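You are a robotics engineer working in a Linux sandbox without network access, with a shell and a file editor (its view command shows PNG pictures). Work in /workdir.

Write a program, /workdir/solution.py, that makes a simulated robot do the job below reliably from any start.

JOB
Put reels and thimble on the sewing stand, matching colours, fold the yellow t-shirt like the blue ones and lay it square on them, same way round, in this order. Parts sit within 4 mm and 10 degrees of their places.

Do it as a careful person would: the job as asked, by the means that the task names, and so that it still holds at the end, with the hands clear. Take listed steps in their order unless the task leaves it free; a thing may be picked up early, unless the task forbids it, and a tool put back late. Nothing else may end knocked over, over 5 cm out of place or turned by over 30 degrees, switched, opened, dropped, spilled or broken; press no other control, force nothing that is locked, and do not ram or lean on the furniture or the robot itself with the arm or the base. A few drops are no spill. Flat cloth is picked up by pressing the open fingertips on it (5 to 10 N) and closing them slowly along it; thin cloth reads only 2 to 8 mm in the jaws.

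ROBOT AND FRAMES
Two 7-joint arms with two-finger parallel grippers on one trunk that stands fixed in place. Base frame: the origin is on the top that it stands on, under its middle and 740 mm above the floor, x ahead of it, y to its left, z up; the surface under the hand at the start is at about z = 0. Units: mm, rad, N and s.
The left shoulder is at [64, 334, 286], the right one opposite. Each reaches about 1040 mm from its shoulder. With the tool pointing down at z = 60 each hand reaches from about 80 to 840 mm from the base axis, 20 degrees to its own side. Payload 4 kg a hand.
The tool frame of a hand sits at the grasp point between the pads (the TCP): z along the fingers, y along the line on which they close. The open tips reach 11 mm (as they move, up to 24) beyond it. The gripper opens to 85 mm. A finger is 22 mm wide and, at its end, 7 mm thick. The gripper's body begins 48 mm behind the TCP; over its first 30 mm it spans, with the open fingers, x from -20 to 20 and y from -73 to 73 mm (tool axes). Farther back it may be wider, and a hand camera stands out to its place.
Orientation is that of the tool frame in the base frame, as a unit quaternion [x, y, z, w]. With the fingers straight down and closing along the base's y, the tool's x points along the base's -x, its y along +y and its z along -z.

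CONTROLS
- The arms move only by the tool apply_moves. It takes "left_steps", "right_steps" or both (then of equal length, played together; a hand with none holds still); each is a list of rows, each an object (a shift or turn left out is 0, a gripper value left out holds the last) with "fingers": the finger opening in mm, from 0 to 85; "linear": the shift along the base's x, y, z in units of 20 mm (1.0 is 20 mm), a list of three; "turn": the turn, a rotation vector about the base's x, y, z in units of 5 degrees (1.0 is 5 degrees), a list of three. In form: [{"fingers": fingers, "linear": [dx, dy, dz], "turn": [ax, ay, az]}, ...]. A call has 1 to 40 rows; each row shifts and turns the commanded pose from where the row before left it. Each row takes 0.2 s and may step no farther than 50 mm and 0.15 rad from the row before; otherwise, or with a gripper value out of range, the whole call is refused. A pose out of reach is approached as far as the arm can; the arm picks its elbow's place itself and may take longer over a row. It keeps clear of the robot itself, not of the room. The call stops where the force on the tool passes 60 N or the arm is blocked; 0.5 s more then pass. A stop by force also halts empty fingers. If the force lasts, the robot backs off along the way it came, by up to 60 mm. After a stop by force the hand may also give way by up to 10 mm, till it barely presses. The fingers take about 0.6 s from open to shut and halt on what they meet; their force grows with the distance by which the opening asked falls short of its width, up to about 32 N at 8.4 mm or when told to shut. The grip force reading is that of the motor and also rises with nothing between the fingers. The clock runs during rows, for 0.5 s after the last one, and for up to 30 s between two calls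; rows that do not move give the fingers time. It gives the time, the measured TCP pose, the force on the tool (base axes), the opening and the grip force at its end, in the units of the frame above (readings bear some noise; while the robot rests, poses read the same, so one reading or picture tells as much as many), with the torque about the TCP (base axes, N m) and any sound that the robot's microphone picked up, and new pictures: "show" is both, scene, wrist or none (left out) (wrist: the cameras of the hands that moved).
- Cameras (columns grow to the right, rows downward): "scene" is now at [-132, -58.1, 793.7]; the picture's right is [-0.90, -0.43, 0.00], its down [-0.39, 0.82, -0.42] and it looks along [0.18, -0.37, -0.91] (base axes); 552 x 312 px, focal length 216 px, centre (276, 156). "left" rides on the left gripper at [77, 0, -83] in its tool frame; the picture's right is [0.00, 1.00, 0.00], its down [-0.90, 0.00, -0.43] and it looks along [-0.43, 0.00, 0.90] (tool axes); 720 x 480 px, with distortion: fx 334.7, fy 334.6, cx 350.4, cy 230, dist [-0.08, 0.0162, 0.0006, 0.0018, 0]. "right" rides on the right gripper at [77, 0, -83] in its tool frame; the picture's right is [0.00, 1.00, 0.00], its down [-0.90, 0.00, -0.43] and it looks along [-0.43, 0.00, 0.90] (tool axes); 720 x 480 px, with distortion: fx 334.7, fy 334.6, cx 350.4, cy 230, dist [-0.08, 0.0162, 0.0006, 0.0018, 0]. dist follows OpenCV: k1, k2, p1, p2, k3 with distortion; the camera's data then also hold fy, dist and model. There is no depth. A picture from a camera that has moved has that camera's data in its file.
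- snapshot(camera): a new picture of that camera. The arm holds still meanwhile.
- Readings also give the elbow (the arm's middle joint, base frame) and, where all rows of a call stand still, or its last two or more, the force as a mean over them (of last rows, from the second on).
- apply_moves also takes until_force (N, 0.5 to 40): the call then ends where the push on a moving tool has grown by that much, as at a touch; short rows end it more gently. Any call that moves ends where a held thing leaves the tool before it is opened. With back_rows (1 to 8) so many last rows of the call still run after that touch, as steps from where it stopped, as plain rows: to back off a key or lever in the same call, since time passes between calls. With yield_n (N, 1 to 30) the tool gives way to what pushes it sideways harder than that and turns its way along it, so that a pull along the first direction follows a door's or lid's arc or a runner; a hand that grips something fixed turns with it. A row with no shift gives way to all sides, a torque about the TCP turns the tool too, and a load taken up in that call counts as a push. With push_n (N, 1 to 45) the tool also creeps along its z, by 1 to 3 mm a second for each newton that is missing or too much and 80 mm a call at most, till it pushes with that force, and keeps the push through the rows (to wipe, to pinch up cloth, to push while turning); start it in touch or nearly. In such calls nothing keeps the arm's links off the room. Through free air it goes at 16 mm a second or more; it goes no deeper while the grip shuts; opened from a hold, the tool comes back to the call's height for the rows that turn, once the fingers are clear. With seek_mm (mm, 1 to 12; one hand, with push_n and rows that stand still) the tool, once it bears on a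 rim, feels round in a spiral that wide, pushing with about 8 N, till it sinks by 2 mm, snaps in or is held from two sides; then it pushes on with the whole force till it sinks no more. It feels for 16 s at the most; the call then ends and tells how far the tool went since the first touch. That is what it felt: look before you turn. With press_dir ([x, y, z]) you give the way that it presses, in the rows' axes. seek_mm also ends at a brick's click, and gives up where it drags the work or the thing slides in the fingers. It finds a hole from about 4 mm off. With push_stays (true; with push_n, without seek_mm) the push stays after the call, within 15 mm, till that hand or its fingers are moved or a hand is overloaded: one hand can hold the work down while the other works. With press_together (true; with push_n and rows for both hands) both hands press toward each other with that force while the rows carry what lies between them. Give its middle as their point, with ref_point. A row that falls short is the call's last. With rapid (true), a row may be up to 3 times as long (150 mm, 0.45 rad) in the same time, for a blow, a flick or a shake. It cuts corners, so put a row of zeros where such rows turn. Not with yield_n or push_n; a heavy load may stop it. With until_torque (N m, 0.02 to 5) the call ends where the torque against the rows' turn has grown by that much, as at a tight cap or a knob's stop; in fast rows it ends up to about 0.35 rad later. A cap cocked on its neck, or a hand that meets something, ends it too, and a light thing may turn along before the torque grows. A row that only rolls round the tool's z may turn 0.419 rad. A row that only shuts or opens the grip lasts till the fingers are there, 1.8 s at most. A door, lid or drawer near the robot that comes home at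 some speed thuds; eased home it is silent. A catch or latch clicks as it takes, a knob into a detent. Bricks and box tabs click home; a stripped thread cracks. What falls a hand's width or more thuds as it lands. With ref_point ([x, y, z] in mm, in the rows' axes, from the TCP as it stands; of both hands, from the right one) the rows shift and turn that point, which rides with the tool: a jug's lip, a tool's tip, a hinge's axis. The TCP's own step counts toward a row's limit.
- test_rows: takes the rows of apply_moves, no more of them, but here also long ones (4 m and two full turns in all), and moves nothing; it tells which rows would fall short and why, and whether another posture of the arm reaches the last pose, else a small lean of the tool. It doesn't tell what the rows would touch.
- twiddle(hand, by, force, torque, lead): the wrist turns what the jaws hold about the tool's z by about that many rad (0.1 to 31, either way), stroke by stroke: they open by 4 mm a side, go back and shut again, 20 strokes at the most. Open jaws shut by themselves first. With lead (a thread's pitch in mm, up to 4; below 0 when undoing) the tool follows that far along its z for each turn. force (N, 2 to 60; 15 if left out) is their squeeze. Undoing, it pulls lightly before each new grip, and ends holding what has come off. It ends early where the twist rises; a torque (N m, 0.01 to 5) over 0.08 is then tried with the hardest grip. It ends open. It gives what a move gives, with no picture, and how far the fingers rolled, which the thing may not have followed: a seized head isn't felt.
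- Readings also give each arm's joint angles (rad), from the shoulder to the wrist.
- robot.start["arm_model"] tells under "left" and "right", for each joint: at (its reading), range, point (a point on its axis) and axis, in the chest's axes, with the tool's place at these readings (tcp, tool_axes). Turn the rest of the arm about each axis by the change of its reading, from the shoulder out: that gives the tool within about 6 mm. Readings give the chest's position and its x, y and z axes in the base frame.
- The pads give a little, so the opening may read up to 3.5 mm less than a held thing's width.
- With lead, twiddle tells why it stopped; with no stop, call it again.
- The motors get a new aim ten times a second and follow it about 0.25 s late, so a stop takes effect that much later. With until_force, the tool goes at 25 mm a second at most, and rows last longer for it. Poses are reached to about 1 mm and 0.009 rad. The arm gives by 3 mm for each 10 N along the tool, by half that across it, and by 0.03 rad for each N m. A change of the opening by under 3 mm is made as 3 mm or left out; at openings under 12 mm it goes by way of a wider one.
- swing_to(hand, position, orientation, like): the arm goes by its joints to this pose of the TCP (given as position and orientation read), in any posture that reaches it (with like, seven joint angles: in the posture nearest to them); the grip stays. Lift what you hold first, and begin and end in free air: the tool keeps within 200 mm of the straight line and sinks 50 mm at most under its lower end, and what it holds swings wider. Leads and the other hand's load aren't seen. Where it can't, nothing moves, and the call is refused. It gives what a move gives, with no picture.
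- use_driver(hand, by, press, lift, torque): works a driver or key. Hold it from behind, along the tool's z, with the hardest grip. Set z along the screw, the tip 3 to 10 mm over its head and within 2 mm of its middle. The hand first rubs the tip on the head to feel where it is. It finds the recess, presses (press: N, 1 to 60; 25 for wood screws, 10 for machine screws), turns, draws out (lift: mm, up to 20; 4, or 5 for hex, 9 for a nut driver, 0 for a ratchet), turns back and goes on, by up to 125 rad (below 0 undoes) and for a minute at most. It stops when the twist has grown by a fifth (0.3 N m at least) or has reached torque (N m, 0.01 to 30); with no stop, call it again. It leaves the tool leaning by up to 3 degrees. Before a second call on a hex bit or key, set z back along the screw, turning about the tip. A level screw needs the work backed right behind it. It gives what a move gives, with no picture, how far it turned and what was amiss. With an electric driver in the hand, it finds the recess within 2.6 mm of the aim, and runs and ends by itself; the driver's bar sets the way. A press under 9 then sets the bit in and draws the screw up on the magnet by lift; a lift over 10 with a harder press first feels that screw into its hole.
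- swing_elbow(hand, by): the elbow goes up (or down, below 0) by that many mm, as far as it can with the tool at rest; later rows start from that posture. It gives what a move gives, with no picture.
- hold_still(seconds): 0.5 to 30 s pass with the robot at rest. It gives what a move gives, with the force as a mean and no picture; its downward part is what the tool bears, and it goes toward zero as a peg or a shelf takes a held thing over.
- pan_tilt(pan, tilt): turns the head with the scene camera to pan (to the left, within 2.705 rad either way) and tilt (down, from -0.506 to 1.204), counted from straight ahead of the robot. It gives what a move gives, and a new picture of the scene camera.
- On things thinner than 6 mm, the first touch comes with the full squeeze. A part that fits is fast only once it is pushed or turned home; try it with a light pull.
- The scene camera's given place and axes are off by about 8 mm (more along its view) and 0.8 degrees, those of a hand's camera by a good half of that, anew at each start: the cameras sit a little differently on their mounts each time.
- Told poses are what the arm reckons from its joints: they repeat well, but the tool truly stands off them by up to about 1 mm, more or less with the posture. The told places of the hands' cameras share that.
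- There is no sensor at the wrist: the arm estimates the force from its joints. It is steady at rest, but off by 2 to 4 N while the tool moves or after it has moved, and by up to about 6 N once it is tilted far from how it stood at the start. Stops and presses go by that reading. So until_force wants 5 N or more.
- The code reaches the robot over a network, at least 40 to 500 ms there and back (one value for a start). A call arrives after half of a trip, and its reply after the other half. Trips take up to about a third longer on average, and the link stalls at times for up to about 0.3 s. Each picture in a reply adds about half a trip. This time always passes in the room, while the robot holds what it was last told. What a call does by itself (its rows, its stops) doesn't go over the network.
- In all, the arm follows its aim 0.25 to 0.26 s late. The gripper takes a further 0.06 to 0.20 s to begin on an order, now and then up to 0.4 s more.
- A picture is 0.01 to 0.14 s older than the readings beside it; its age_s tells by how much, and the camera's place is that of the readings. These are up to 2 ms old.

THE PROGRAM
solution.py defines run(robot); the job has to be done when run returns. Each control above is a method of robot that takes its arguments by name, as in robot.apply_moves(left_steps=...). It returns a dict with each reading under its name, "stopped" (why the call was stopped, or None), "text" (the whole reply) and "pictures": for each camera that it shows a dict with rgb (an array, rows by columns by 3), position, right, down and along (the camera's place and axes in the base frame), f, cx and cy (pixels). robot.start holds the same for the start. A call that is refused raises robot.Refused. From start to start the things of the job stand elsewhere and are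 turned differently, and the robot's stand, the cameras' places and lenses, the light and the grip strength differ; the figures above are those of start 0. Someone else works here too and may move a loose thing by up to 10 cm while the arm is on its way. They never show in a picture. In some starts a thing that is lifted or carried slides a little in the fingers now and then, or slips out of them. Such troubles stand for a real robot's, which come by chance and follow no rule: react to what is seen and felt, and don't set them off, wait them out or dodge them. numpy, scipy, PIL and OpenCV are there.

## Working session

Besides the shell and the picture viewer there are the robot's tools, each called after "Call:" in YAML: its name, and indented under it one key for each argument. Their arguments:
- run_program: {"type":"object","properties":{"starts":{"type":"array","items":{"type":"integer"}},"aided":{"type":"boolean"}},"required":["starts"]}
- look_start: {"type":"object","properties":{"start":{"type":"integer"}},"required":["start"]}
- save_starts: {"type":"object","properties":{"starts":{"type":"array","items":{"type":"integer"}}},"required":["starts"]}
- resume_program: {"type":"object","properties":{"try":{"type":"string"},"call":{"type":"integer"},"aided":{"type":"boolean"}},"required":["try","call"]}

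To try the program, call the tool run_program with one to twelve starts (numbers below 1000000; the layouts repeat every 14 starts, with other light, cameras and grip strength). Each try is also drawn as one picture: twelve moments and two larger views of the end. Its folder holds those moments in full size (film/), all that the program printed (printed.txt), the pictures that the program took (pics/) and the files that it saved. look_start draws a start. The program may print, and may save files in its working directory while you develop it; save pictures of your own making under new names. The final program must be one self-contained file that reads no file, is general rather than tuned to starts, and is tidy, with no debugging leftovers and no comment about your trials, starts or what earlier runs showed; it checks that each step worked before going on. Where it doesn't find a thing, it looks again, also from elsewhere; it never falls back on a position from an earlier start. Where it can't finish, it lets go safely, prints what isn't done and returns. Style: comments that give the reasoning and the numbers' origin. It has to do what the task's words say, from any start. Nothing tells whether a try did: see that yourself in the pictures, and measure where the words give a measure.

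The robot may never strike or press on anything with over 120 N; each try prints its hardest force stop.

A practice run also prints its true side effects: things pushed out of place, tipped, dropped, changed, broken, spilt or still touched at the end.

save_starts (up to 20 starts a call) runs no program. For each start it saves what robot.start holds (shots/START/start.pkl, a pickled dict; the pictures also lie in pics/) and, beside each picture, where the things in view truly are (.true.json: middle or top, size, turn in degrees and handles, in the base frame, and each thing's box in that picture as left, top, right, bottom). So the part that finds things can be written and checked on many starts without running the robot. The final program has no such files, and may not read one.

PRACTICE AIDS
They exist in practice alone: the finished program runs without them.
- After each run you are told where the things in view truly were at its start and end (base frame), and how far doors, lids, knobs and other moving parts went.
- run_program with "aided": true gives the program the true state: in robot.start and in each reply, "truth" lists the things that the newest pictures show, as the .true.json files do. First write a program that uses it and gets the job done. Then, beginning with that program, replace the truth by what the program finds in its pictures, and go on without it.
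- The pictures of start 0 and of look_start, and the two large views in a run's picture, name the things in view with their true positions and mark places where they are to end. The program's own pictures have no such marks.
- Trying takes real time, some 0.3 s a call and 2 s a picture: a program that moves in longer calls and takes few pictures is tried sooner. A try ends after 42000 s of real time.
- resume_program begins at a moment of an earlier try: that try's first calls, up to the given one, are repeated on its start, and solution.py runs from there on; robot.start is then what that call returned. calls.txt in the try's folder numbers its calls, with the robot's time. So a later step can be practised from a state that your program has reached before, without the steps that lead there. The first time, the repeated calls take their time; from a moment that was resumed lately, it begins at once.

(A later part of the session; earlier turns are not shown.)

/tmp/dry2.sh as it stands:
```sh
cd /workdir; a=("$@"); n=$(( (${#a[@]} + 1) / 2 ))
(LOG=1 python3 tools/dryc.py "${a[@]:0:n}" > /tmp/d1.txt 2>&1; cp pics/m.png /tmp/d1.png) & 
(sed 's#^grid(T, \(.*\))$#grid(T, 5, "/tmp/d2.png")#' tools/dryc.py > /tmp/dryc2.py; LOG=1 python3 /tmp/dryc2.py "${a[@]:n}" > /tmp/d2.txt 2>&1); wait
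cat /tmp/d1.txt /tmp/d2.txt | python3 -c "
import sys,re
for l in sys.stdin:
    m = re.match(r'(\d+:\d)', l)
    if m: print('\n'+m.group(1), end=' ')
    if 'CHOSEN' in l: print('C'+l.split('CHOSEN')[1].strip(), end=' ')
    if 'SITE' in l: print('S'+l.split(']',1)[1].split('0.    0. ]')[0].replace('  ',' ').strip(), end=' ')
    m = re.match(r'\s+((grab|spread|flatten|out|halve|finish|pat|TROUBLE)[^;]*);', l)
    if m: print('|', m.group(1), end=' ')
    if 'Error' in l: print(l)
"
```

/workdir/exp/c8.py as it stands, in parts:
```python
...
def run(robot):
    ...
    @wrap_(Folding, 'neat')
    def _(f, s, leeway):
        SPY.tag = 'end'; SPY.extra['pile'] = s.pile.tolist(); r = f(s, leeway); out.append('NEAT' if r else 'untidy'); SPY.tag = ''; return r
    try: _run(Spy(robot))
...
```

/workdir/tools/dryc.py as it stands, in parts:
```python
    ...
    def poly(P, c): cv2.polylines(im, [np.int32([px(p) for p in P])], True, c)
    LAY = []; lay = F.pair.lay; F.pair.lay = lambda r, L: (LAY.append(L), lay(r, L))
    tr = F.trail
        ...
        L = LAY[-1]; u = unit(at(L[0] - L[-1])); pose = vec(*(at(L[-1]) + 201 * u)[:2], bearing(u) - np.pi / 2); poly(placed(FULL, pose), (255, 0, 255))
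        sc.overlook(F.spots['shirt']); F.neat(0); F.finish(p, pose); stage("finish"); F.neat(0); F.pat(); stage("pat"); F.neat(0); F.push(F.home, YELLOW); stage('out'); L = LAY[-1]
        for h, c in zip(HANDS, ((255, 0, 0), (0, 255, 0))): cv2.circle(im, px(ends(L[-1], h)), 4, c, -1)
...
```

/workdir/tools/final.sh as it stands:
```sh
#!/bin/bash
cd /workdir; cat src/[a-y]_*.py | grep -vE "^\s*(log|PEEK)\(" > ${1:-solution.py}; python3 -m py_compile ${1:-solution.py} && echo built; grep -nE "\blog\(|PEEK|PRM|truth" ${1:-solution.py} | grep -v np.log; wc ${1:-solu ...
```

```bash
cd /workdir; sed -i 's/F.pair.lay = lambda r, L: (LAY.append(L), lay(r, L))/F.pair.lay = lambda L: (LAY.append(np.array(L)), lay(L))/; s/F.neat(0)/F.neat(None, 0)/g' tools/dryc.py
sed -i 's/def _(f, s, leeway):/def _(f, s, bare, leeway):/; s/r = f(s, leeway)/r = f(s, bare, leeway)/' exp/c8.py
sed -n 66,170p src/i_shirt.py; tools/final.sh; time bash /tmp/dry2.sh 0:0 2:0 4:0 7:0 10:0 12:0
```

```text
        hanging = patch.rim[patch.rim[:, 0] > self.brink + 8]
        if len(hanging) > 40:
            outside = self.scene.look_at(vec(self.brink + Plan.BEND, hanging[:, 1].mean(), -40), 0.85, 330, [0])
            patch = Patch(patch.views + [outside], spot, YELLOW, brink=self.brink)
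        return patch

    # ---- the pile

    def stroke(self, middle, shift):
        """How to slide the pile from a place along one of its axes: (cost, hand, waypoints).
        Two fingertips on the lower shirt's side keep it square."""
        body, length, along = self.body, norm(shift), unit(shift)
        # The fingers lean so that they stay clear of a shirt on top; their corners are 10 mm ahead then.
        touch = middle - (12 + (FOLD_HALF if abs(along @ toward(self.pile[2])) > 0.7 else FOLD_LENGTH / 2)) * along
        keys = [Key(at(touch + d * along, z), leaning(bearing(along), 0.55), 85, (25, 2, 25), finger_reach(85), z > 20)
                for d, z in ((-30, 130), (-30, 9), (length, 9), (length - 30, 9), (length - 30, 130))]
        del body.room.things["pile"]
        options = [(sum(body.posture(h, key)[1] for key in keys), h, keys) for h in HANDS]
        self.note_pile(self.pile)
        return cheapest(options)

    def push(self, goal, kind):
        """Slides the pile, whose top shirt has this colour, till its middle is near a goal."""
        body = self.body
        for _ in range(5):
            middle, axes = placed((0, -FOLD_LENGTH / 2, 0), self.pile), turn(UP, self.pile[2]).T[:2]
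            shift = max(((goal - middle) @ axis * axis for axis in axes), key=norm)
            cost, hand, keys = self.stroke(middle, shift)
            log('   PUSH', hand, shift, round(cost, 2))
            if norm(shift) < 28 or cost > 2:
                return
            body.make_way(hand, keys)
            body.travel(hand, keys[0])
            del body.room.things["pile"]
            try:
                body.move({hand: keys[1:]}, step=14)
            finally:
                self.note_pile(self.pile + shift)
                self.find_pile(kind)
        raise Trouble("the pile does not slide as it should")

    def parking(self):
        """Where the pile is best kept for the time of the work."""
        near, far = sorted((at(arm.shoulder) for arm in self.body.arm.values()), key=lambda foot: norm(foot - self.home))
        # Beyond an arm's foot it is out of the other arm's reach: 88 cm, with the fingers leaning by 45 degrees.
        if norm(far - self.home) > 880 or (abs(self.home[1]) > abs(near[1]) and self.home[0] < near[0] + 130):
            return near + (190, 205 * np.sign(near[1]), 0)
        # Otherwise it only goes aside where the spread shirt would lie on something, which costs 15 or more.
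        pose, middle = self.pile, self.spots["pile"]
        options = [(cheapest(self.beds(245, True))[0] - 8, middle)]
        for shift in placed(ring(170, count=4), (0, 0, pose[2])) if options[0][0] > 0 else ():
            if min(self.scene.table.inside(middle + shift), self.body.room.gap(middle + shift, "pile")) > 130:
                strain = self.stroke(middle, shift)[0] + self.stroke(middle + shift, -shift)[0]
                self.note_pile(pose + shift)
                options.append((cheapest(self.beds(245, True))[0] + 4 * strain ** 2, middle + shift))
        self.note_pile(pose)
        log('   PARKING', [(round(c, 1), p) for c, p in options])
        return cheapest(options)[1]

    def prepare(self):
        self.find_pile()
        if self.home is None:
            self.home = self.spots["pile"]
        self.push(self.parking(), BLUE)
        self.find_lane()

    # ---- spreading

    def find_lane(self):
        """The middle of a strip of the top, along y, on which either hand can trail the shirt."""
        poses = self.scene.table.spots(20, margin=60)
        strip = placed(combinations((-90, 0, 90), np.linspace(-230, 230, 7), [30]), poses)
        hands = placed([(x, side * y, z) for side in (1, -1) for x, y, z in ((0, 270, 200), (40, 330, 285), (50, 450, 330))], poses)
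        gaps = np.hstack([np.minimum(self.body.room.gap(strip), self.scene.table.inside(strip)), self.body.room.gap(hands) - 50])
        reach = self.pair.awkward(laid_out([Line(0, 0, 0, 0, 220), Line(0, 0, 0, 0, 0), Line(0, 0, 500, 0, -180)], poses))
        self.lane = poses[np.argmin(reach + ((np.maximum(50 - gaps, 0) / 50) ** 2).sum(1))]

    def free(self, points):
        """Whether cloth can be pinched there: on the flat of the top, with room for the fingers."""
        gap = self.body.room.gap
        return (self.scene.table.inside(points) > -8) & (gap(points) > 28) & (gap(points + 90 * UP) > 50)

    def approach(self, spots, opening):
        """Brings a hand over the easiest of some (hand, spot); gives that hand and its grip."""
        body = self.body
        options = [(grip_cost(body, h, key) + 0.02 * norm(turn_between(body.axes(h), key.R)), h, key) for h, spot in spots
                   for key in [Key(spot, leaning(yaw), opening, LEVEL, BITE) for yaw in YAWS[::4]]]
        _, hand, key = cheapest(options)
        body.make_way(hand, [key])
        body.travel(hand, key._replace(p=at(key.p, 160)))
        return hand, key

    def grab(self, patch):
        """Takes the shirt anywhere, feeling for it, and from there by a corner."""
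        body, spots = self.body, patch.inner(0)[::7]
        ease = (0.3 * np.minimum(body.room.gap(spots, "pile"), 130) - 0.02 * norm(spots - self.lane)
                + np.minimum(self.scene.table.inside(spots), 0))
        # A thick bunch from the middle of a tight heap would hang too short; then it is taken nearer to its edge.
        for depth, thickest in ((55, 10), (26, 22)):
            spot = spots[np.argmax(ease - np.abs(np.minimum(patch.depth(spots), 55) - depth))]
            hand, key = self.approach([(h, at(spot, 50 if body.room.gap(spot) > 30 else 115)) for h in HANDS], min(45, depth + 6))
            body.move({hand: key})
            body.shift({hand: -key.p[2] * UP}, step=5, until_force=12)
            body.grip([hand], 0)
            if self.pair.holds(hand) and body.opening(hand) < thickest:
built
563:        # Colours are kept as log(R/G), log(G/B) and log brightness, each taken
  2203  15455 119627 solution.py

0:0 | out 3 | grab 26 S1.6 [ 155.5 -287.5  25.   0.  260.   0.   0. ] | spread 52 C2.4 -0.66 S2.8 [ 170.5 -317.5  25.   0.2 193.   0.   0. ] | flatten 91 C3.5 [-1.6 -1.6] [ 410.5 -212.5    0.5] | halve 113 C1.9 [ 1.6 -1.6] [ 368.8 -328.7    2. ] [300.3   0.2   1.2] | finish 156  ARMS 17 6/5 | pat 188 | out 196 
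2:0 | out 3 | grab 27 S2.0 [ 233.5 -336.5  25.   0.2 260.   0.   0. ] | spread 53  ARMS -1 13/3  ARMS 14 13/3 C0.3 -0.42 S2.0 [ 173.5 -306.5  25.   0.2 193.   0.   0. ] | flatten 76 C3.5 [-1.6 -1.6] [ 428.5 -171.5    0.7] | halve 94 C3.2 [1.6 1.6] [ 414.8 -294.2   -0.9] [303.7   4.5  -1.4] | finish 130 | pat 160 | out 163 
4:0 | out 5 | grab 32 S4.9 [ 256.5 -374.5  68.   0.5 260.   0.   0. ] | spread 56 C0.2 -0.19 S5.5 [ 286.5 -404.5  25.   0.7 193.   0.   0. ] | flatten 79 C4.0 [-1.6 -1.6] [ 496.5 -314.5    0.2] | halve 98 C3.1 [ 1.6 -1.6] [ 389.8 -252.5    1.8] [281.   49.1   1.4] | finish 147 | pat 177 | out 180 
7:0 | out 15 | grab 42 S3.6 [195.5 126.5 25.  -0.2 260. | spread 72 C0.6 -0.89 S5.0 [180.5 96.5 25.  -0.2 193. | flatten 99 C2.9 [-1.6  1.6] [495.5 156.5   0.7] | halve 122 C6.4 [-1.6 -1.6] [481.8  33.8   2.3] [ 267.9 -182.6   -1.4] | finish 189  ARMS -63 6/4  ARMS -83 6/3 | pat 236 | out 260 
10:0 | out 28 | grab 54 S10.1 [170.5 156.5 105.  -0.2 260. | spread 81 C1.5 -0.89 S10.9 [170.5 -53.5 25.  0.2 193. | flatten 106 C17.5 [-1.6  1.6] [350.5  51.5   0.2] | halve 126 C11.9 [-1.6 -1.6] [243.8 113.5   1.8] [278.3 597.1   1.2] | finish 185  ARMS 13 6/3  ARMS 6 9/11 | pat 223 | out 247 
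12:0 | out 3 | grab 26 S3.7 [ 219.5 -336.5  25.   0.5 260.   0.   0. ] | spread 51 C0.2 -0.19 S2.2 [ 174.5 -306.5  25.   0.2 193.   0.   0. ] | flatten 76 C5.2 [-1.6 -1.6] [ 429.5 -186.5    0.7] | halve 95 C3.5 [ 1.6 -1.6] [ 415.8 -309.2   -0.9] [271.1 -11.4  -1. ] | finish 132 | pat 162 | out 166 
real	2m30.022s
user	4m0.041s
sys	0m4.309s
```

```bash
cd /workdir; awk '/^7:0/,/^10:0/' /tmp/d2.txt | tail -42 | cut -c1-200; cat src/b_motion.py
```

```text
apply carry 11 169 [380,48,428] [0.3,0.2,-0.2,1.3,-0.3,1.6,1.5] [332,-98,429] [0.9,0.2,0.4,1.3,-0.3,1.9,-2.4] 
apply carry 11 172 [328,-80,417] [0.5,0.3,-0.4,1.3,-0.2,1.4,2.1] [190,-123,408] [0.5,0.2,0.6,1.9,-0.7,2.0,-2.7] 
apply carry 23 178 [346,-167,80] [0.8,0.9,-0.2,1.3,-0.0,1.0,2.0] [198,-207,75] [0.1,0.8,0.5,2.4,-0.9,1.1,-1.6] 
apply let_go 1 178 [346,-167,80] [0.8,0.9,-0.2,1.3,-0.0,1.0,2.0] [198,-207,75] [0.1,0.8,0.5,2.4,-0.9,1.1,-1.6] 
apply let_go 3 180 [354,-163,159] [0.8,0.8,-0.2,1.2,-0.0,1.2,2.0] [219,-238,138] [0.1,0.6,0.6,2.3,-0.7,1.3,-1.8] 
swing lay 0 181 [354,-163,159] [0.8,0.8,-0.2,1.2,-0.0,1.2,2.0] [219,-238,138] [-0.3,0.5,0.0,2.3,-0.5,1.1,-2.1] 
apply lay 10 184 [429,-136,199] [0.9,0.7,0.1,1.1,-0.2,1.2,1.0] [282,-259,181] [-0.3,0.5,-0.3,1.9,-0.2,1.4,-1.6] 
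apply lay 10 186 [505,-112,239] [0.9,0.8,0.4,0.9,-0.3,1.5,-0.1] [339,-279,226] [-0.3,0.4,-0.6,1.8,0.1,1.4,-0.8] 
apply lay 10 189 [299,-46,316] [1.4,0.4,0.6,1.4,-0.2,1.4,-0.8] [307,-347,315] [-0.6,0.3,-0.7,1.7,0.1,1.7,-0.1] 
  finish 189  ARMS -63 6/4  ARMS -83 6/3;apply make_way 8 191 [489,197,379] [0.7,0.4,0.7,1.2,-0.2,1.6,0.2] [307,-347,315] [-0.6,0.3,-0.7,1.7,0.1,1.7,-0.1] 
apply look_from 8 193 [489,197,379] [0.7,0.4,0.7,1.2,-0.2,1.6,0.2] [344,-311,330] [-0.6,0.5,-0.9,1.5,0.2,1.8,0.6] 
swing look_from 0 195 [489,197,379] [0.7,0.4,0.7,1.2,-0.2,1.6,0.2] [344,-311,330] [0.0,0.3,0.0,1.5,-0.0,1.8,1.0] 
apply look_from 8 197 [489,197,379] [0.7,0.4,0.7,1.2,-0.2,1.6,0.2] [381,-275,346] [-0.0,0.4,-0.2,1.3,0.0,1.9,1.8] 
apply look_from 8 199 [489,197,379] [0.7,0.4,0.7,1.2,-0.2,1.6,0.2] [418,-239,361] [-0.1,0.5,-0.5,1.2,0.1,1.9,2.7] 
   NEAT {'a': 0.0}
apply make_way 14 203 [489,197,379] [0.7,0.4,0.7,1.2,-0.2,1.6,0.2] [392,-387,367] [-0.3,0.3,-0.1,1.4,0.0,1.8,1.9] 
apply make_way 14 206 [489,197,379] [0.7,0.4,0.7,1.2,-0.2,1.6,0.2] [366,-534,373] [-0.5,0.2,0.2,1.4,-0.0,1.7,1.1] 
apply make_way 14 210 [489,197,379] [0.7,0.4,0.7,1.2,-0.2,1.6,0.2] [339,-682,379] [-0.6,0.3,0.5,1.2,-0.2,1.6,0.1] 
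apply pat 12 213 [225,-192,173] [1.4,0.7,0.2,1.3,-0.2,1.1,0.2] [339,-682,379] [-0.6,0.3,0.5,1.2,-0.2,1.6,0.1] 
apply pat 2 214 [225,-192,123] [1.4,0.7,0.2,1.4,-0.2,1.0,0.3] [339,-682,379] [-0.6,0.3,0.5,1.2,-0.2,1.6,0.1] 
apply pat 14 217 [225,-192,57] [1.4,0.8,0.2,1.5,-0.2,0.9,0.3] [339,-682,379] [-0.6,0.3,0.5,1.2,-0.2,1.6,0.1] 
apply <lambda> 3 218 [225,-192,123] [1.4,0.7,0.2,1.4,-0.2,1.0,0.3] [339,-682,379] [-0.6,0.3,0.5,1.2,-0.2,1.6,0.1] 
apply pat 2 219 [314,-176,123] [1.2,0.8,0.2,1.3,-0.2,1.1,0.4] [339,-682,379] [-0.6,0.3,0.5,1.2,-0.2,1.6,0.1] 
apply pat 14 223 [314,-176,57] [1.2,0.9,0.2,1.4,-0.2,0.9,0.4] [339,-682,379] [-0.6,0.3,0.5,1.2,-0.2,1.6,0.1] 
apply <lambda> 3 224 [314,-176,123] [1.2,0.8,0.2,1.3,-0.2,1.1,0.4] [339,-682,379] [-0.6,0.3,0.5,1.2,-0.2,1.6,0.1] 
apply pat 4 225 [249,-320,123] [1.4,1.0,0.2,0.9,-0.2,1.1,0.2] [339,-682,379] [-0.6,0.3,0.5,1.2,-0.2,1.6,0.1] 
apply pat 14 229 [249,-320,57] [1.4,1.0,0.2,1.0,-0.2,1.0,0.2] [339,-682,379] [-0.6,0.3,0.5,1.2,-0.2,1.6,0.1] 
apply <lambda> 3 230 [249,-320,123] [1.4,1.0,0.2,0.9,-0.2,1.1,0.2] [339,-682,379] [-0.6,0.3,0.5,1.2,-0.2,1.6,0.1] 
apply pat 3 231 [338,-305,123] [1.2,1.1,0.2,0.5,-0.2,1.5,0.3] [339,-682,379] [-0.6,0.3,0.5,1.2,-0.2,1.6,0.1] 
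apply pat 14 234 [338,-305,57] [1.2,1.2,0.2,0.6,-0.2,1.3,0.3] [339,-682,379] [-0.6,0.3,0.5,1.2,-0.2,1.6,0.1] 
apply <lambda> 4 236 [338,-305,123] [1.2,1.1,0.2,0.5,-0.2,1.5,0.3] [339,-682,379] [-0.6,0.3,0.5,1.2,-0.2,1.6,0.1] 
  pat 236;apply make_way 13 239 [489,197,379] [0.7,0.4,0.6,1.2,-0.2,1.6,0.2] [339,-682,379] [-0.6,0.3,0.5,1.2,-0.2,1.6,0.1] 
apply look_from 14 242 [489,197,379] [0.7,0.4,0.6,1.2,-0.2,1.6,0.2] [366,-534,373] [-0.5,0.2,0.2,1.4,-0.0,1.7,1.1] 
apply look_from 14 246 [489,197,379] [0.7,0.4,0.6,1.2,-0.2,1.6,0.2] [392,-387,367] [-0.3,0.3,-0.1,1.4,0.0,1.8,1.9] 
apply look_from 14 249 [489,197,379] [0.7,0.4,0.6,1.2,-0.2,1.6,0.2] [418,-239,361] [-0.1,0.5,-0.5,1.2,0.1,1.9,2.7] 
   NEAT {'a': 0.0}
   PUSH right [-30.9 167.2  -0. ] 0.54
apply push 11 252 [489,197,379] [0.7,0.4,0.6,1.2,-0.2,1.6,0.2] [311,-382,139] [-0.8,0.4,-0.1,2.1,-0.4,1.0,2.6] 
apply push 36 260 [489,197,379] [0.7,0.4,0.6,1.2,-0.2,1.6,0.2] [280,-215,139] [-0.5,0.3,-0.4,2.4,-0.6,0.7,2.4] 
   PUSH left [-4.4 -0.8 -0. ] 0.0
  out 260; cpu 66
10:0swing look_from 0 2 [329,632,420] [-0.7,0.3,0.0,1.1,0.2,1.9,0.8] [329,55,419] [0.6,0.6,-0.7,0.8,0.1,1.9,-1.1] 


# ---------------------------------------------------------------- the arms

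TIP = 24.0          # shut fingertips reach this far beyond the TCP (data sheet)
BITE = 17.0         # pinched cloth sits this far beyond the TCP, just inside the tips

# A waypoint: the point `reach` mm along the fingers goes to p.  R is the wished
# orientation; `firm` weighs it about the tool's x, y and z, so that a hand that
# is far out or close to its own base may lean where the step allows it.
# On the way there the wrist may `unwind` from its stop by a whole turn.
Key = namedtuple("Key", "p R fingers firm reach unwind", defaults=(None, None, (1, 1, 1), 0.0, True))
EXACT = (40, 40, 40)


def finger_reach(opening):
    """How far the tips stand beyond the TCP: they swing on an arc, from 24 mm shut to 11 mm open."""
    return TIP - 13.0 * (opening / 85.0) ** 2.5


def on_mast(z):
    """The middle of the head's mast, which leans back by 1 in 5 (measured in pictures)."""
    return (12 - 0.2 * z) * X + z * UP


class Arm:
    """Kinematics from robot.start["arm_model"], with balls for the arm's bulk."""

    # (link, height in the upright arm above the shoulder, radius), sized from pictures of the arm
    LINK_BALLS = ((1, 105, 50), (1, 210, 48), (2, 315, 48), (2, 421, 58),
                  (3, 525, 46), (3, 630, 42), (4, 735, 48), (5, 810, 42))
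    # (x, y, z in the tool frame, radius): flange, its sensor head, gripper body,
    # knuckles, hand camera and, last, the fingers
    TOOL_BALLS = ((0, 0, -165, 44), (55, 25, -165, 24), (55, -25, -165, 24), (-35, 0, -125, 30),
                  (0, 0, -100, 42), (0, 42, -62, 24), (0, -42, -62, 24), (82, 0, -93, 28),
                  (0, 0, -25, 24), (0, 0, 8, 15))

    def __init__(self, hand, model, chest):
        self.side = SIDE[hand]
        self.limits = np.array(model["range"], float)
        self.rest = np.array(model["at"], float)
        self.points = np.array(model["point"]) + chest
        self.cross = np.array([np.cross(np.eye(3), a) for a in unit(model["axis"])])
        self.tcp = np.array(model["tcp"]) + chest
        self.axes = Rot.from_matrix(np.array(model["tool_axes"]).T).as_matrix()
        self.shoulder = at(self.points[0], self.points[1, 2])
        R, t = (a[0] for a in self._links(np.zeros((1, 7))))
        self.link = np.array([b[0] for b in self.LINK_BALLS] + [6] * len(self.TOOL_BALLS))
        self.radius = np.array([b[-1] for b in self.LINK_BALLS + self.TOOL_BALLS], float)
        # The room kept from the other arm: the robot's own guard stops two links 22 mm apart, two hands 5 mm apart.
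        self.berth = self.radius + np.where(self.link < 6, 32, 14)
        self.centres = np.array([R[k].T @ (self.shoulder + h * UP - t[k]) for k, h, _ in self.LINK_BALLS]
                                + [self.tcp + self.axes @ b[:3] for b in self.TOOL_BALLS])

    def _links(self, Q):
        angle = (Q - self.rest)[:, :, None, None]
        R = np.eye(3) + np.sin(angle) * self.cross + (1 - np.cos(angle)) * (self.cross @ self.cross)
        t = self.points[..., None] - R @ self.points[..., None]
        for k in range(1, 7):
            t[:, k] = R[:, k - 1] @ t[:, k] + t[:, k - 1]
            R[:, k] = R[:, k - 1] @ R[:, k]
        return R, t[..., 0]

    def poses(self, Q):
        """TCP, tool axes and ball centres for each row of joint angles."""
        R, t = self._links(Q)
        balls = (R[:, self.link] @ self.centres[..., None])[..., 0] + t[:, self.link]
        return R[:, 6] @ self.tcp + t[:, 6], R[:, 6] @ self.axes, balls

    def pose(self, q):
        return tuple(a[0] for a in self.poses(q[None]))

    def elbow_up(self, tcp, R):
        """Closed-form posture with the elbow on top; it ignores the links' 12 mm offsets."""
        upper, fore, hand = (norm(a - b) for a, b in ((self.points[3], self.points[1]),
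                                                      (self.points[5], self.points[3]),
                                                      (self.tcp, self.points[5])))
        wrist = tcp - hand * R[:, 2] - self.shoulder
        bend = np.arccos(np.clip((wrist @ wrist - upper ** 2 - fore ** 2) / (2 * upper * fore), -0.8, 0.9))
        lift = (np.arctan2(norm(wrist[:2]), wrist[2])
                - np.arctan2(fore * np.sin(bend), upper + fore * np.cos(bend)))
        W = turn(Y, -lift - bend) @ turn(UP, -bearing(wrist)) @ R * (-1, -1, 1)
        q = vec(-self.side * bearing(wrist), lift, 0, bend, self.side * np.arctan2(W[1, 2], W[0, 2]),
                np.arccos(np.clip(W[2, 2], -1, 1)), self.side * np.arctan2(W[2, 1], -W[2, 0]))
        return np.clip(q, *self.limits.T)


class Room:
    """What the arms keep off: the top, upright cylinders on it, and walls."""

    def __init__(self, arms):
        # x, y, radius, height: the foot of the head's mast with its bracket, and the arms' feet
        self.fixed = [(-40, 0, 35, 120), (25, 0, 45, 120)] + [(*a.shoulder[:2], 55, 340) for a in arms]
        self.things = {}
        self.low, self.high = vec(-2000, -2000), vec(2000, 2000)

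    def gap(self, points, without=None):
        posts = np.array(self.fixed + [c for name, group in self.things.items() if name != without for c in group], float)
        out = norm(points[..., None, :2] - posts[:, :2]) - posts[:, 2]
        over = points[..., None, 2] - posts[:, 3]
        gap = np.hypot(np.maximum(out, 0), np.maximum(over, 0)) + np.minimum(np.maximum(out, over), 0)
        # Some 60 cm over the top, a rail stands 3 cm out of the wall; so the walls count as leaning in.
        walls = np.minimum(points[..., :2] - self.low, self.high - points[..., :2]) - np.maximum(points[..., 2:] - 300, 0) / 9
        return np.minimum(np.minimum(gap.min(-1), walls.min(-1)), norm(points - on_mast(points[..., 2:])) - 28)


class Body:
    """The robot's newest readings, and moves through waypoints for one hand or both."""

    CLEARANCE = 14.0
    # Kept from each joint's ends, because the robot places the elbow a little
    # differently from this model.  The upper arm stays off the vertical, the
    # elbow off the stretched arm, and the wrist bends one way only.
    SPARE = np.array([(0.3, 0.3), (2.42, 0.3), (0.5, 0.5), (0.35, 0.1), (0.3, 0.3), (2.4, 0.1), (0.2, 0.2)])

    def __init__(self, robot):
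        self.robot = robot
        self.state = dict(robot.start)
        chest = vec(*self.state["chest position"])
        self.arm = {h: Arm(h, self.state["arm_model"][h], chest) for h in HANDS}
        self.room = Room(self.arm.values())
        self.jammed, self.missed = set(), {h: [] for h in HANDS}

    def call(self, control, **arguments):
        try:
            reply = getattr(self.robot, control)(**arguments)
        except self.robot.Refused as refusal:
            raise Trouble(f"{control} was refused: {refusal}") from None
        self.state.update(reply)
        return reply

    def position(self, hand, reach=0.0):
        return vec(*self.state[hand + "_position"]) + reach * self.axes(hand)[:, 2]

    def axes(self, hand):
        return Rot.from_quat(self.state[hand + "_orientation"]).as_matrix()

    def joints(self, hand):
        return vec(*self.state[hand + "_joint angles"])

    def opening(self, hand):
        return self.state[hand + "_grip_width"]

    def force(self, hand):
        return vec(*self.state[hand + "_ft_force"])

    def _strain(self, hand, Q, key, other):
        """Weighted misfits of the postures Q for a waypoint; `other` holds the other arm's balls."""
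        arm = self.arm[hand]
        tcp, R, balls = arm.poses(Q)
        twist = Rot.from_matrix(key.R.T @ R).as_rotvec()
        low, high = arm.limits[:, 0] + self.SPARE[:, 0], arm.limits[:, 1] - self.SPARE[:, 1]
        gap = self.room.gap(balls)
        gap[:, :-2] = np.minimum(gap[:, :-2], balls[:, :-2, 2] + 6)
        gap[:, [0, -2, -1]] = np.inf  # the arm is joined to its foot, and the fingers are meant to touch
        tool = slice(len(arm.LINK_BALLS), None)
        own = norm(balls[:, tool, None] - balls[:, None, :3]) - arm.radius[:3]
        gap[:, tool] = np.minimum(gap[:, tool], own.min(-1))
        crowding = [np.maximum(self.CLEARANCE + arm.radius - gap, 0)]
        if other is not None:
            apart = (norm(balls[:, :, None] - other) - arm.berth).min(-1)
            crowding.append(np.maximum(arm.berth - apart, 0))
        return np.hstack([0.5 * (tcp + key.reach * R[:, :, 2] - key.p), twist * key.firm,
                          30 * (np.maximum(Q - high, 0) + np.minimum(Q - low, 0)),
                          1.5 * Q[:, 2:3] * (0.25 + np.abs(np.sin(Q[:, 1:2]))), 0.12 * np.hstack(crowding)])

    def _settle(self, hand, q, key, other, rounds):
        """Damped Gauss-Newton steps on the strain; gives the posture and its cost."""
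        probe = np.vstack([np.zeros(7), 1e-4 * np.eye(7)])
        shares = vec(0, 0.1, 0.3, 0.6, 1)[:, None]
        for _ in range(rounds):
            strain = self._strain(hand, q + probe, key, other)
            slope = (strain[1:] - strain[0]) / 1e-4
            step = -np.linalg.solve(slope @ slope.T + 0.02 * np.eye(7), slope @ strain[0])
            trials = q + shares * step * min(1, 0.4 / (np.abs(step).max() + 1e-9))
            # The position weighs so much that each trial is first pulled back onto it.
            tcp, R, _ = self.arm[hand].poses(trials)
            aim = strain[0, :3] + (trials - q) @ slope[:, :3]
            trials += (aim - 0.5 * (tcp + key.reach * R[:, :, 2] - key.p)) @ np.linalg.pinv(slope[:, :3], 0.02)
            costs = (self._strain(hand, trials, key, other) ** 2).sum(1)
            q, cost = trials[costs.argmin()], costs.min()
            if costs[0] - cost < 1e-4:
                break
        return q, cost

    def posture(self, hand, key, near=None, other=None, rounds=20):
        """The best posture for a waypoint and its cost: about the square of the lean it needs, in rad."""
        seeds = [self.arm[hand].elbow_up(key.p - key.reach * key.R[:, 2], key.R)]
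        if near is not None and np.abs(near - seeds[0]).max() > 0.7:
            seeds = [near] + seeds * bool(key.unwind or np.abs(near - seeds[0]).max() < np.pi)
        found = [self._settle(hand, q, key, other, rounds) for q in seeds]
        travel = [0 if near is None else 0.01 * norm(q - near) ** 2 for q, _ in found]
        return found[np.argmin([cost + way for (_, cost), way in zip(found, travel)])]

    def balls(self, hand, q=None):
        return self.arm[hand].pose(self.joints(hand) if q is None else q)[2]

    def postures(self, starts, keys):
        """Postures of both arms at a waypoint for each hand that moves, and what they cost."""
        ends, costs = dict(starts), {}
        for h in keys:
            ends[h] = self.posture(h, keys[h], starts[h])[0]
        if len(keys) == 2:  # each arm gives way by half
            ends = {h: (q + self._settle(h, q, keys[h], self.balls(OTHER[h], ends[OTHER[h]]), 4)[0]) / 2 for h, q in ends.items()}
        for h in list(keys) * len(keys):
            ends[h], costs[h] = self._settle(h, ends[h], keys[h], self.balls(OTHER[h], ends[OTHER[h]]), 6)
        return ends, sum(costs.values())

    def effort(self, ways, bound=np.inf):
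        """How awkward a plan is, up to a bound."""
        postures, total = {h: self.joints(h) for h in HANDS}, 0.0
        for keys in zip(*ways.values()):
            if total > bound:
                break
            ends, cost = self.postures(postures, dict(zip(ways, keys)))
            travel = max(np.abs(ends[h] - postures[h]).max() for h in ways)
            total += cost + 0.01 * travel ** 2 + 0.003 * sum(ends[h][6] ** 2 for h in ways)
            postures = ends
        return total

    def _leg(self, starts, keys, step):
        """Postures, row by row, on the straight way from the postures `starts` to a waypoint for each hand."""
        ends = self.postures(starts, keys)[0]
        ways, count = {}, 1
        for h, key in keys.items():
            tcp, R, _ = self.arm[h].pose(starts[h])
            p, spin = tcp + key.reach * R[:, 2], turn_between(R, self.arm[h].pose(ends[h])[1])
            # The shortest turn may run the wrist into its stop; then the joints show the way.
            halfway = self.arm[h].pose((starts[h] + ends[h]) / 2)[1]
            by_joints = norm(turn_between(turn(spin, norm(spin) / 2) @ R, halfway)) > 0.5
            ways[h] = p, R, spin, by_joints
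            angle = np.abs(ends[h] - starts[h]).max() if by_joints else norm(spin)
            count = int(max(count, np.ceil(norm(key.p - p) / step), np.ceil(angle / 0.13)))
        now, track = dict(starts), []
        for done in range(count):
            share = (done + 1) / count
            for h, (p, R, spin, by_joints) in ways.items():
                wish = (self.arm[h].pose(starts[h] + share * (ends[h] - starts[h]))[1] if by_joints
                        else turn(spin, share * norm(spin)) @ R)
                key = keys[h]._replace(p=p + share * (keys[h].p - p), R=wish, firm=np.maximum(keys[h].firm, 3))
                now[h] = self._settle(h, now[h] + (ends[h] - now[h]) / (count - done), key,
                                      self.balls(OTHER[h], now[OTHER[h]]), 3)[0]
            track.append(dict(now))
        return track

    def rows(self, ways, step=45.0):
        """Rows for apply_moves that take each hand through its list of waypoints."""
        postures = {h: self.joints(h) for h in HANDS}
        last = {h: (self.position(h), self.axes(h)) for h in ways}
        rows = {h: [] for h in ways}
        for keys in zip(*ways.values()):
            keys = {h: k if k.R is not None else k._replace(R=last[h][1]) for h, k in zip(ways, keys)}
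            origin = {h: last[h][0] + k.reach * last[h][1][:, 2] for h, k in keys.items()}
            track = self._leg(postures, keys, step)
            for index, postures in enumerate(track):
                steps = {}
                for h, key in keys.items():
                    R = self.arm[h].pose(postures[h])[1]
                    if index == len(track) - 1 and norm(turn_between(R, key.R)) < 0.01:
                        R = key.R
                    tcp = origin[h] + (index + 1) / len(track) * (key.p - origin[h]) - key.reach * R[:, 2]
                    steps[h] = tcp - last[h][0], turn_between(last[h][1], R)
                    last[h] = tcp, R
                # A row may step 50 mm and 0.15 rad, in units of 20 mm and 5 degrees.
                parts = int(max(max(norm(s) / 49.5, norm(w) / 0.149) for s, w in steps.values())) + 1
                for h, (shift, spin) in steps.items():
                    row = {"linear": (shift / parts / 20).tolist(), "turn": (np.degrees(spin) / parts / 5).tolist()}
                    if keys[h].fingers is not None:
                        row["fingers"] = float(keys[h].fingers)
                    rows[h] += [row] * parts
        return rows

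    def play(self, rows, show="none", **options):
        """Runs rows, at most 40 or about 70 degrees of turning to a call; a stop not asked for is a trouble.
        The reply lists under "short" the hands that fell behind, which ends the rows too."""
        count = len(next(iter(rows.values())))
        turning = max(sum(norm(row.get("turn", [0])) for row in r) for r in rows.values())
        for some in np.array_split(np.arange(count), max(-(-count // 40), round(turning / 14))):
            for hand in rows if turning > 1 else ():
                self.raise_elbow(hand)
            aims = {h: self.position(h) + 20 * sum(vec(*r[k].get("linear", [0])) for k in some) for h, r in rows.items()}
            reply = self.call("apply_moves", **{h + "_steps": [r[k] for k in some] for h, r in rows.items()},
                              show=show if some[-1] == count - 1 else "none", **options)
            short = [h for h in rows if norm(self.position(h) - aims[h]) > 25]
            if reply["stopped"]:
                self.jammed.update(h for h in rows if "blocked" in reply["stopped"])
                if "until_force" not in options and "push_n" not in options:
                    raise Trouble(reply["stopped"])
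            if reply["stopped"] or short:
                break
        return {**reply, "short": short}

    def raise_elbow(self, hand, limit=0.42):
        """Turns of the tool swing the elbow sideways, while the plans count on it being within 10 cm of the top."""
        q = self.joints(hand)
        if abs(q[2]) * (0.25 + abs(np.sin(q[1]))) > limit:
            self.call("swing_elbow", hand=hand, by=150)
            q = self.joints(hand)
            if q[1] < 0 and abs(q[2]) > 1.2:
                self.jammed.add(hand)
                raise Trouble(f"the {hand} elbow went up on the far side of its shoulder")

    def move(self, ways, step=45.0, **options):
        """Takes each hand through its waypoints.  If one falls behind, an elbow may be in its way."""
        ways = {h: [way] if isinstance(way, Key) else way for h, way in ways.items()}
        for elbows in ((), HANDS):
            for hand in elbows:
                self.raise_elbow(hand, 0.12)
            reply = self.play(self.rows(ways, step), **options)
            if not reply["short"]:
                return reply
        for hand in reply["short"]:
            self.jammed.add(hand)
            self.missed[hand].append(ways[hand][-1].p)
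        raise Trouble(f"the {hand} hand did not get where it should")

    def _snags(self, hand, way):
        """How deep the arm would cut into a margin of 6 mm around anything, row by row."""
        arm, postures, depths = self.arm[hand], {h: self.joints(h) for h in HANDS}, []
        other = self.balls(OTHER[hand])
        for key in way:
            for postures in self._leg(postures, {hand: key}, 45.0):
                balls = self.balls(hand, postures[hand])
                gap = np.minimum(self.room.gap(balls), (norm(balls[:, None] - other) - arm.berth).min(1))
                # The robot's own guard stops a hand some 35 mm sooner at the foot of its arm.
                foot = norm(balls[:, :2] - arm.shoulder[:2]) - 90 + np.maximum(balls[:, 2] - 340, 0)
                gap[len(arm.LINK_BALLS):] = np.minimum(gap, foot)[len(arm.LINK_BALLS):]
                cramped = 0.05 * max(230 - norm(balls[-1, :2] - arm.shoulder[:2]), 0)  # the arm is folded up tight there
                depths.append(np.maximum(arm.radius + 6 - gap, 0)[1:].max() + cramped)
        return depths

    def travel(self, hand, *keys, **options):
        """A move that goes round whatever stands in the straight way to its first waypoint."""
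        here, goal = self.position(hand), keys[0].p
        halfway = self.arm[hand].pose((self.joints(hand) + self.posture(hand, keys[0])[0]) / 2)
        aside, best = unit(np.cross(UP, goal - here)), ([], self._snags(hand, keys[:1]))
        vias = [at(halfway[0], max(here[2], goal[2])), at(halfway[0], 380)]
        for via in vias + [(here + goal) / 2 + d * aside + 40 * UP for d in (110, -110, 240, -240)]:
            if any(best[1]):
                detour = [Key(via, halfway[1], keys[0].fingers)]
                best = min(best, (detour, self._snags(hand, detour + [keys[0]])), key=lambda way: sum(way[1]))
        if max(best[1]) > max(best[1][0], min(best[1][-1], 35), 16):  # the balls are 10 mm bulkier than the arm
            self.missed[hand].append(keys[-1].p)
            raise Trouble(f"there is no free way for the {hand} hand")
        return self.move({hand: best[0] + list(keys)}, **options)

    def rest(self, hand, outward=0.1, reach=450, height=380):
        way = toward(SIDE[hand] * outward)
        return Key(at(self.arm[hand].shoulder + reach * way, height), tool_axes(-UP, way))

    def make_way(self, hand, keys):
        """Takes the other arm out of the room that this one needs at these waypoints."""
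        other, radius = OTHER[hand], self.arm[hand].radius
        needed = np.array([self.balls(hand, self.posture(hand, key)[0]) for key in keys])

        def gap(q):
            return (norm(needed[:, :, None] - self.balls(other, q)) - radius - radius[:, None]).min()

        if gap(None) < 110:
            rests = [self.rest(other, a, *place) for a in (-0.3, 0.1, 0.5, 0.9) for place in ((300, 450), (450, 380))]
            costs = [cost + max(130 - gap(q), 0) / 100 + 0.01 * norm(q - self.joints(other))
                     for q, cost in (self.posture(other, rest, other=self.balls(hand)) for rest in rests)]
            self.travel(other, rests[np.argmin(costs)])

    def unjam(self):
        """Brings an arm that rows could not move on back to rest by its joints."""
        while self.jammed:
            hand = self.jammed.pop()
            rest = self.rest(hand)
            for _ in range(3):
                away = 26 * UP + sum(20 * unit(at(self.position(hand) - p))
                                     for p in (self.arm[hand].shoulder, self.position(OTHER[hand])))
                self.call("apply_moves", **{hand + "_steps": [{"linear": (away / 20).tolist()}] * 2})
                with suppress(Trouble):
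                    self.call("swing_to", hand=hand, position=rest.p.tolist(), like=self.posture(hand, rest)[0].tolist(),
                              orientation=Rot.from_matrix(rest.R).as_quat().tolist())
                    break

    def persist(self, step):
        """Does a step, and does it anew after a trouble."""
        for _ in range(3):
            self.unjam()
            with suppress(Trouble):
                return step()
        raise Trouble("the arms do not get free")

    def shift(self, shifts, step=45.0, fingers=None, **options):
        """A straight move of each hand by its own vector, without a turn."""
        count = int(max(norm(s) for s in shifts.values()) / step) + 1
        grip = {} if fingers is None else {"fingers": float(fingers)}
        return self.play({h: [{"linear": (s / count / 20).tolist(), **grip}] * count
                          for h, s in shifts.items()}, **options)

    def grip(self, hands, *openings):
        """Takes the fingers through the openings given, a row for each."""
        return self.play({h: [{"fingers": float(w)} for w in openings] for h in hands})
```

```bash
cd /workdir; awk '/^7:0/,/^10:0/' /tmp/d2.txt | tail -66 | head -26 | cut -c1-200; cat tools/fake.py
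```

```text
apply carry 14 117 [212,89,248] [0.5,0.3,-0.4,1.8,-0.1,1.3,-0.0] [384,-115,248] [0.3,0.4,-0.4,1.6,0.2,1.3,1.5] 
apply carry 13 120 [407,260,38] [0.1,0.6,-0.2,2.2,0.3,0.4,0.4] [583,52,38] [0.5,1.1,-0.3,1.0,0.3,1.1,1.5] 
apply let_go 1 121 [407,260,38] [0.1,0.6,-0.2,2.2,0.3,0.4,0.4] [583,52,38] [0.5,1.1,-0.3,1.0,0.3,1.1,1.5] 
apply let_go 3 122 [407,260,118] [-0.0,0.4,-0.3,2.1,0.2,0.7,0.5] [583,52,118] [0.5,1.0,-0.3,0.9,0.3,1.3,1.5] 
  halve 122;apply overlook 9 125 [458,250,249] [0.0,0.3,-0.2,1.7,0.1,1.1,0.2] [546,6,249] [0.6,0.7,-0.1,1.0,0.1,1.4,0.5] 
apply overlook 9 127 [509,240,380] [0.1,0.4,-0.1,1.2,0.0,1.6,-0.2] [509,-39,380] [0.6,0.6,0.1,0.9,-0.1,1.7,-0.5] 
apply look_from 8 129 [509,240,380] [0.1,0.4,-0.1,1.2,0.0,1.6,-0.2] [479,-106,374] [0.3,0.4,-0.1,1.1,-0.2,1.7,0.6] 
apply look_from 8 131 [509,240,380] [0.1,0.4,-0.1,1.2,0.0,1.6,-0.2] [449,-172,368] [0.1,0.5,-0.3,1.1,-0.1,1.8,1.7] 
apply look_from 8 134 [509,240,380] [0.1,0.4,-0.1,1.2,0.0,1.6,-0.2] [418,-239,361] [-0.1,0.5,-0.5,1.2,0.1,2.0,2.7] 
   NEAT {'a': 0.0}
   CHOSEN 6.4 [-1.6 -1.6] [481.8  33.8   2.3] [ 267.9 -182.6   -1.4]
apply take 10 136 [417,198,347] [0.3,0.3,-0.1,1.4,0.1,1.6,-0.8] [514,-190,333] [-0.0,0.4,-0.3,1.3,-0.1,1.4,1.7] 
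apply take 10 139 [325,157,314] [0.5,0.2,-0.1,1.6,0.0,1.6,-1.3] [609,-131,303] [0.5,0.4,0.1,1.4,0.2,1.0,0.1] 
apply take 10 141 [341,-36,230] [0.8,0.3,-0.2,1.8,0.1,0.9,-1.7] [611,98,228] [0.7,0.8,-0.1,1.1,0.1,1.0,-0.0] 
apply take 10 144 [365,-56,215] [0.5,0.3,-0.3,1.9,-0.1,0.6,-1.5] [583,139,207] [1.3,1.2,0.4,0.7,0.7,1.5,-0.5]  ARMS -63 6/4
swing pinch 0 146 [365,-56,215] [0.5,0.3,-0.3,1.9,-0.1,0.6,-1.5] [583,139,207] [1.1,1.2,0.0,0.6,1.1,1.6,-0.5] 
apply pinch 16 149 [416,-19,55] [1.1,0.8,0.1,1.7,0.5,0.7,-2.0] [540,83,56] [0.5,1.1,-0.5,1.1,0.5,1.1,-0.3]  ARMS -83 6/3
apply pinch 12 152 [416,-19,33] [1.1,0.8,0.1,1.7,0.5,0.7,-2.0] [540,83,31] [0.5,1.1,-0.5,1.1,0.5,1.1,-0.3] 
apply pinch 1 153 [416,-19,55] [1.1,0.8,0.1,1.7,0.5,0.7,-1.9] [540,83,31] [0.5,1.1,-0.5,1.1,0.5,1.1,-0.3] 
apply pinch 12 156 [416,-19,31] [1.1,0.8,0.1,1.7,0.6,0.7,-2.0] [540,83,31] [0.5,1.1,-0.5,1.1,0.5,1.1,-0.3] 
swing carry 0 158 [416,-19,31] [1.1,0.8,0.1,1.7,0.6,0.7,-2.0] [540,83,31] [0.7,1.0,-0.0,1.1,-0.0,1.0,0.0] 
apply carry 11 161 [391,83,123] [0.5,0.4,-0.3,2.2,0.8,0.4,-1.1] [524,34,123] [0.6,0.9,0.1,1.1,-0.3,1.2,-0.7] 
apply carry 11 165 [413,107,442] [-0.2,0.4,-1.1,1.2,0.2,1.7,-0.1] [528,5,442] [0.5,0.6,0.2,0.6,-0.4,1.9,-1.2] 
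swing carry 0 166 [413,107,442] [0.4,0.2,0.0,1.2,-0.2,1.7,0.2] [528,5,442] [0.5,0.6,0.2,0.6,-0.4,1.9,-1.2] 
apply carry 11 169 [380,48,428] [0.3,0.2,-0.2,1.3,-0.3,1.6,1.5] [332,-98,429] [0.9,0.2,0.4,1.3,-0.3,1.9,-2.4] 
apply carry 11 172 [328,-80,417] [0.5,0.3,-0.4,1.3,-0.2,1.4,2.1] [190,-123,408] [0.5,0.2,0.6,1.9,-0.7,2.0,-2.7] 
"""Offline kinematic stand-in for the robot (min-norm IK with clamping); exec after the src files."""
class Fake:
    class Refused(Exception): pass
    def __init__(s, start, verbose=True):
        s.start = pickle.load(open(f'/workdir/shots/{start}/start.pkl', 'rb')); s.verbose = verbose
        th = {}
        for c in ('scene', 'left', 'right'):
            for t in json.load(open(f'/workdir/shots/{start}/pics/000_{c}.true.json'))['things']: th[(t['name'], t['centre'][2])] = t
        s.start['truth'] = list(th.values())
        s.arm = {h: Arm(h, s.start['arm_model'][h], vec(*s.start['chest position'])) for h in HANDS}
        s.q = {h: vec(*s.start[h + '_joint angles']) for h in HANDS}; s.w = {h: 85. for h in HANDS}; s.t = 0; s.bad = []; s.room = None
    def reply(s, text=''):
        r = dict(stopped=None, text='time_s' + text, time_s=s.t, pictures={})
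        for h in HANDS:
            p, R, _ = s.arm[h].pose(s.q[h])
            r.update({h + '_position': p.tolist(), h + '_orientation': Rot.from_matrix(R).as_quat().tolist(), h + '_joint angles': s.q[h].tolist(),
                      h + '_grip_width': max(s.w[h], 3.), h + '_ft_force': [0, 0, 0]})
        return r
    def track(s, h, p, R):
        a = s.arm[h]; q = s.q[h].copy(); P = np.vstack([np.zeros(7), 1e-5 * np.eye(7)])
        for _ in range(12):
            t, M, _b = a.poses(q + P)
            e = np.hstack([(p - t) / 1000, Rot.from_matrix(R @ M.transpose(0, 2, 1)).as_rotvec() * 0.5])
            if norm(e[0]) < 1e-4: break
            J = -(e[1:] - e[0]).T / 1e-5
            d = J.T @ np.linalg.solve(J @ J.T + 1e-4 * np.eye(6), e[0])
            lock = (q + d > a.limits[:, 1]) & (q >= a.limits[:, 1]) | (q + d < a.limits[:, 0]) & (q <= a.limits[:, 0])
            J[:, lock] = 0; d = J.T @ np.linalg.solve(J @ J.T + 1e-4 * np.eye(6), e[0])
            q = np.clip(q + np.clip(d, -.3, .3), *a.limits.T)
        dq = np.abs(q - s.q[h]).max(); s.q[h] = q
        return norm(e[0, :3]) * 1000, norm(e[0, 3:]) * 2, dq
    def apply_moves(s, left_steps=None, right_steps=None, **kw):
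        rows = {h: r for h, r in zip(HANDS, (left_steps, right_steps)) if r}
        cmd = {h: s.arm[h].pose(s.q[h])[:2] for h in rows}; text = ''; gap = 1e9; wgap = 1e9; jump = 0
        for i in range(len(next(iter(rows.values())))):
            dt = 0.2
            for h, r in rows.items():
                d = vec(*r[i].get('linear', (0, 0, 0))) * 20; w = np.radians(vec(*r[i].get('turn', (0, 0, 0))) * 5); k = 3 if kw.get('rapid') else 1
                assert norm(d) <= 50 * k and norm(w) <= .15 * k and len(r) <= 40
                s.w[h] = r[i].get('fingers', s.w[h])
                cmd[h] = cmd[h][0] + d, Rot.from_rotvec(w).as_matrix() @ cmd[h][1]
                ep, er, dq = s.track(h, *cmd[h]); dt = max(dt, dq / 0.8); jump = max(jump, dq)
                if (ep > 3 or er > .03) and 'SHORT' not in text: text += f'\nSHORT {h} row {i} {ep:.0f}mm {er:.2f}rad q={np.round(s.q[h], 2).tolist()}'
            s.t += dt
            B = [s.arm[h].pose(s.q[h])[2] for h in HANDS]; rad = s.arm['left'].radius
            G = norm(B[0][:, None] - B[1]) - rad[:, None] - rad
            if G.min() < gap: gap = G.min(); gw = '%d/%d' % np.unravel_index(G.argmin(), G.shape)
            for h, b in zip(HANDS, B) if s.room else ():
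                G = (np.minimum(s.room.gap(b), b[:, 2]) - rad)[1:-2]
                if G.min() < wgap: wgap = G.min(); ww = f'{h[0]}{G.argmin() + 1}@' + ','.join(str(int(a)) for a in b[G.argmin() + 1])
        if gap < 20: text += f'\nARMS {gap:.0f} {gw}'
        if wgap < 0: text += f'\nROOM {wgap:.0f} {ww}'
        if jump > .6: text += f'\nJUMP {jump:.1f}'
        if text: s.bad.append(text.replace('\n', ' '))
        s.t += .6; r = s.reply(text)
        if 'until_force' in kw: r['stopped'] = 'the force on the tool changed by as much as was asked'
        return r
    def hold_still(s, **k): return s.reply()
    def pan_tilt(s, **k): return s.reply()
    def snapshot(s, **k): return dict(stopped=None, text='taken', pictures={})
    def swing_elbow(s, hand, by):
        p, R, _ = s.arm[hand].pose(s.q[hand]); s.q[hand] = s.arm[hand].elbow_up(p, R); s.track(hand, p, R); s.t += 1.5; return s.reply()
    def swing_to(s, hand, position, orientation, like):
        s.q[hand] = vec(*like); s.track(hand, vec(*position), Rot.from_quat(orientation).as_matrix()); s.t += 5; return s.reply()
```

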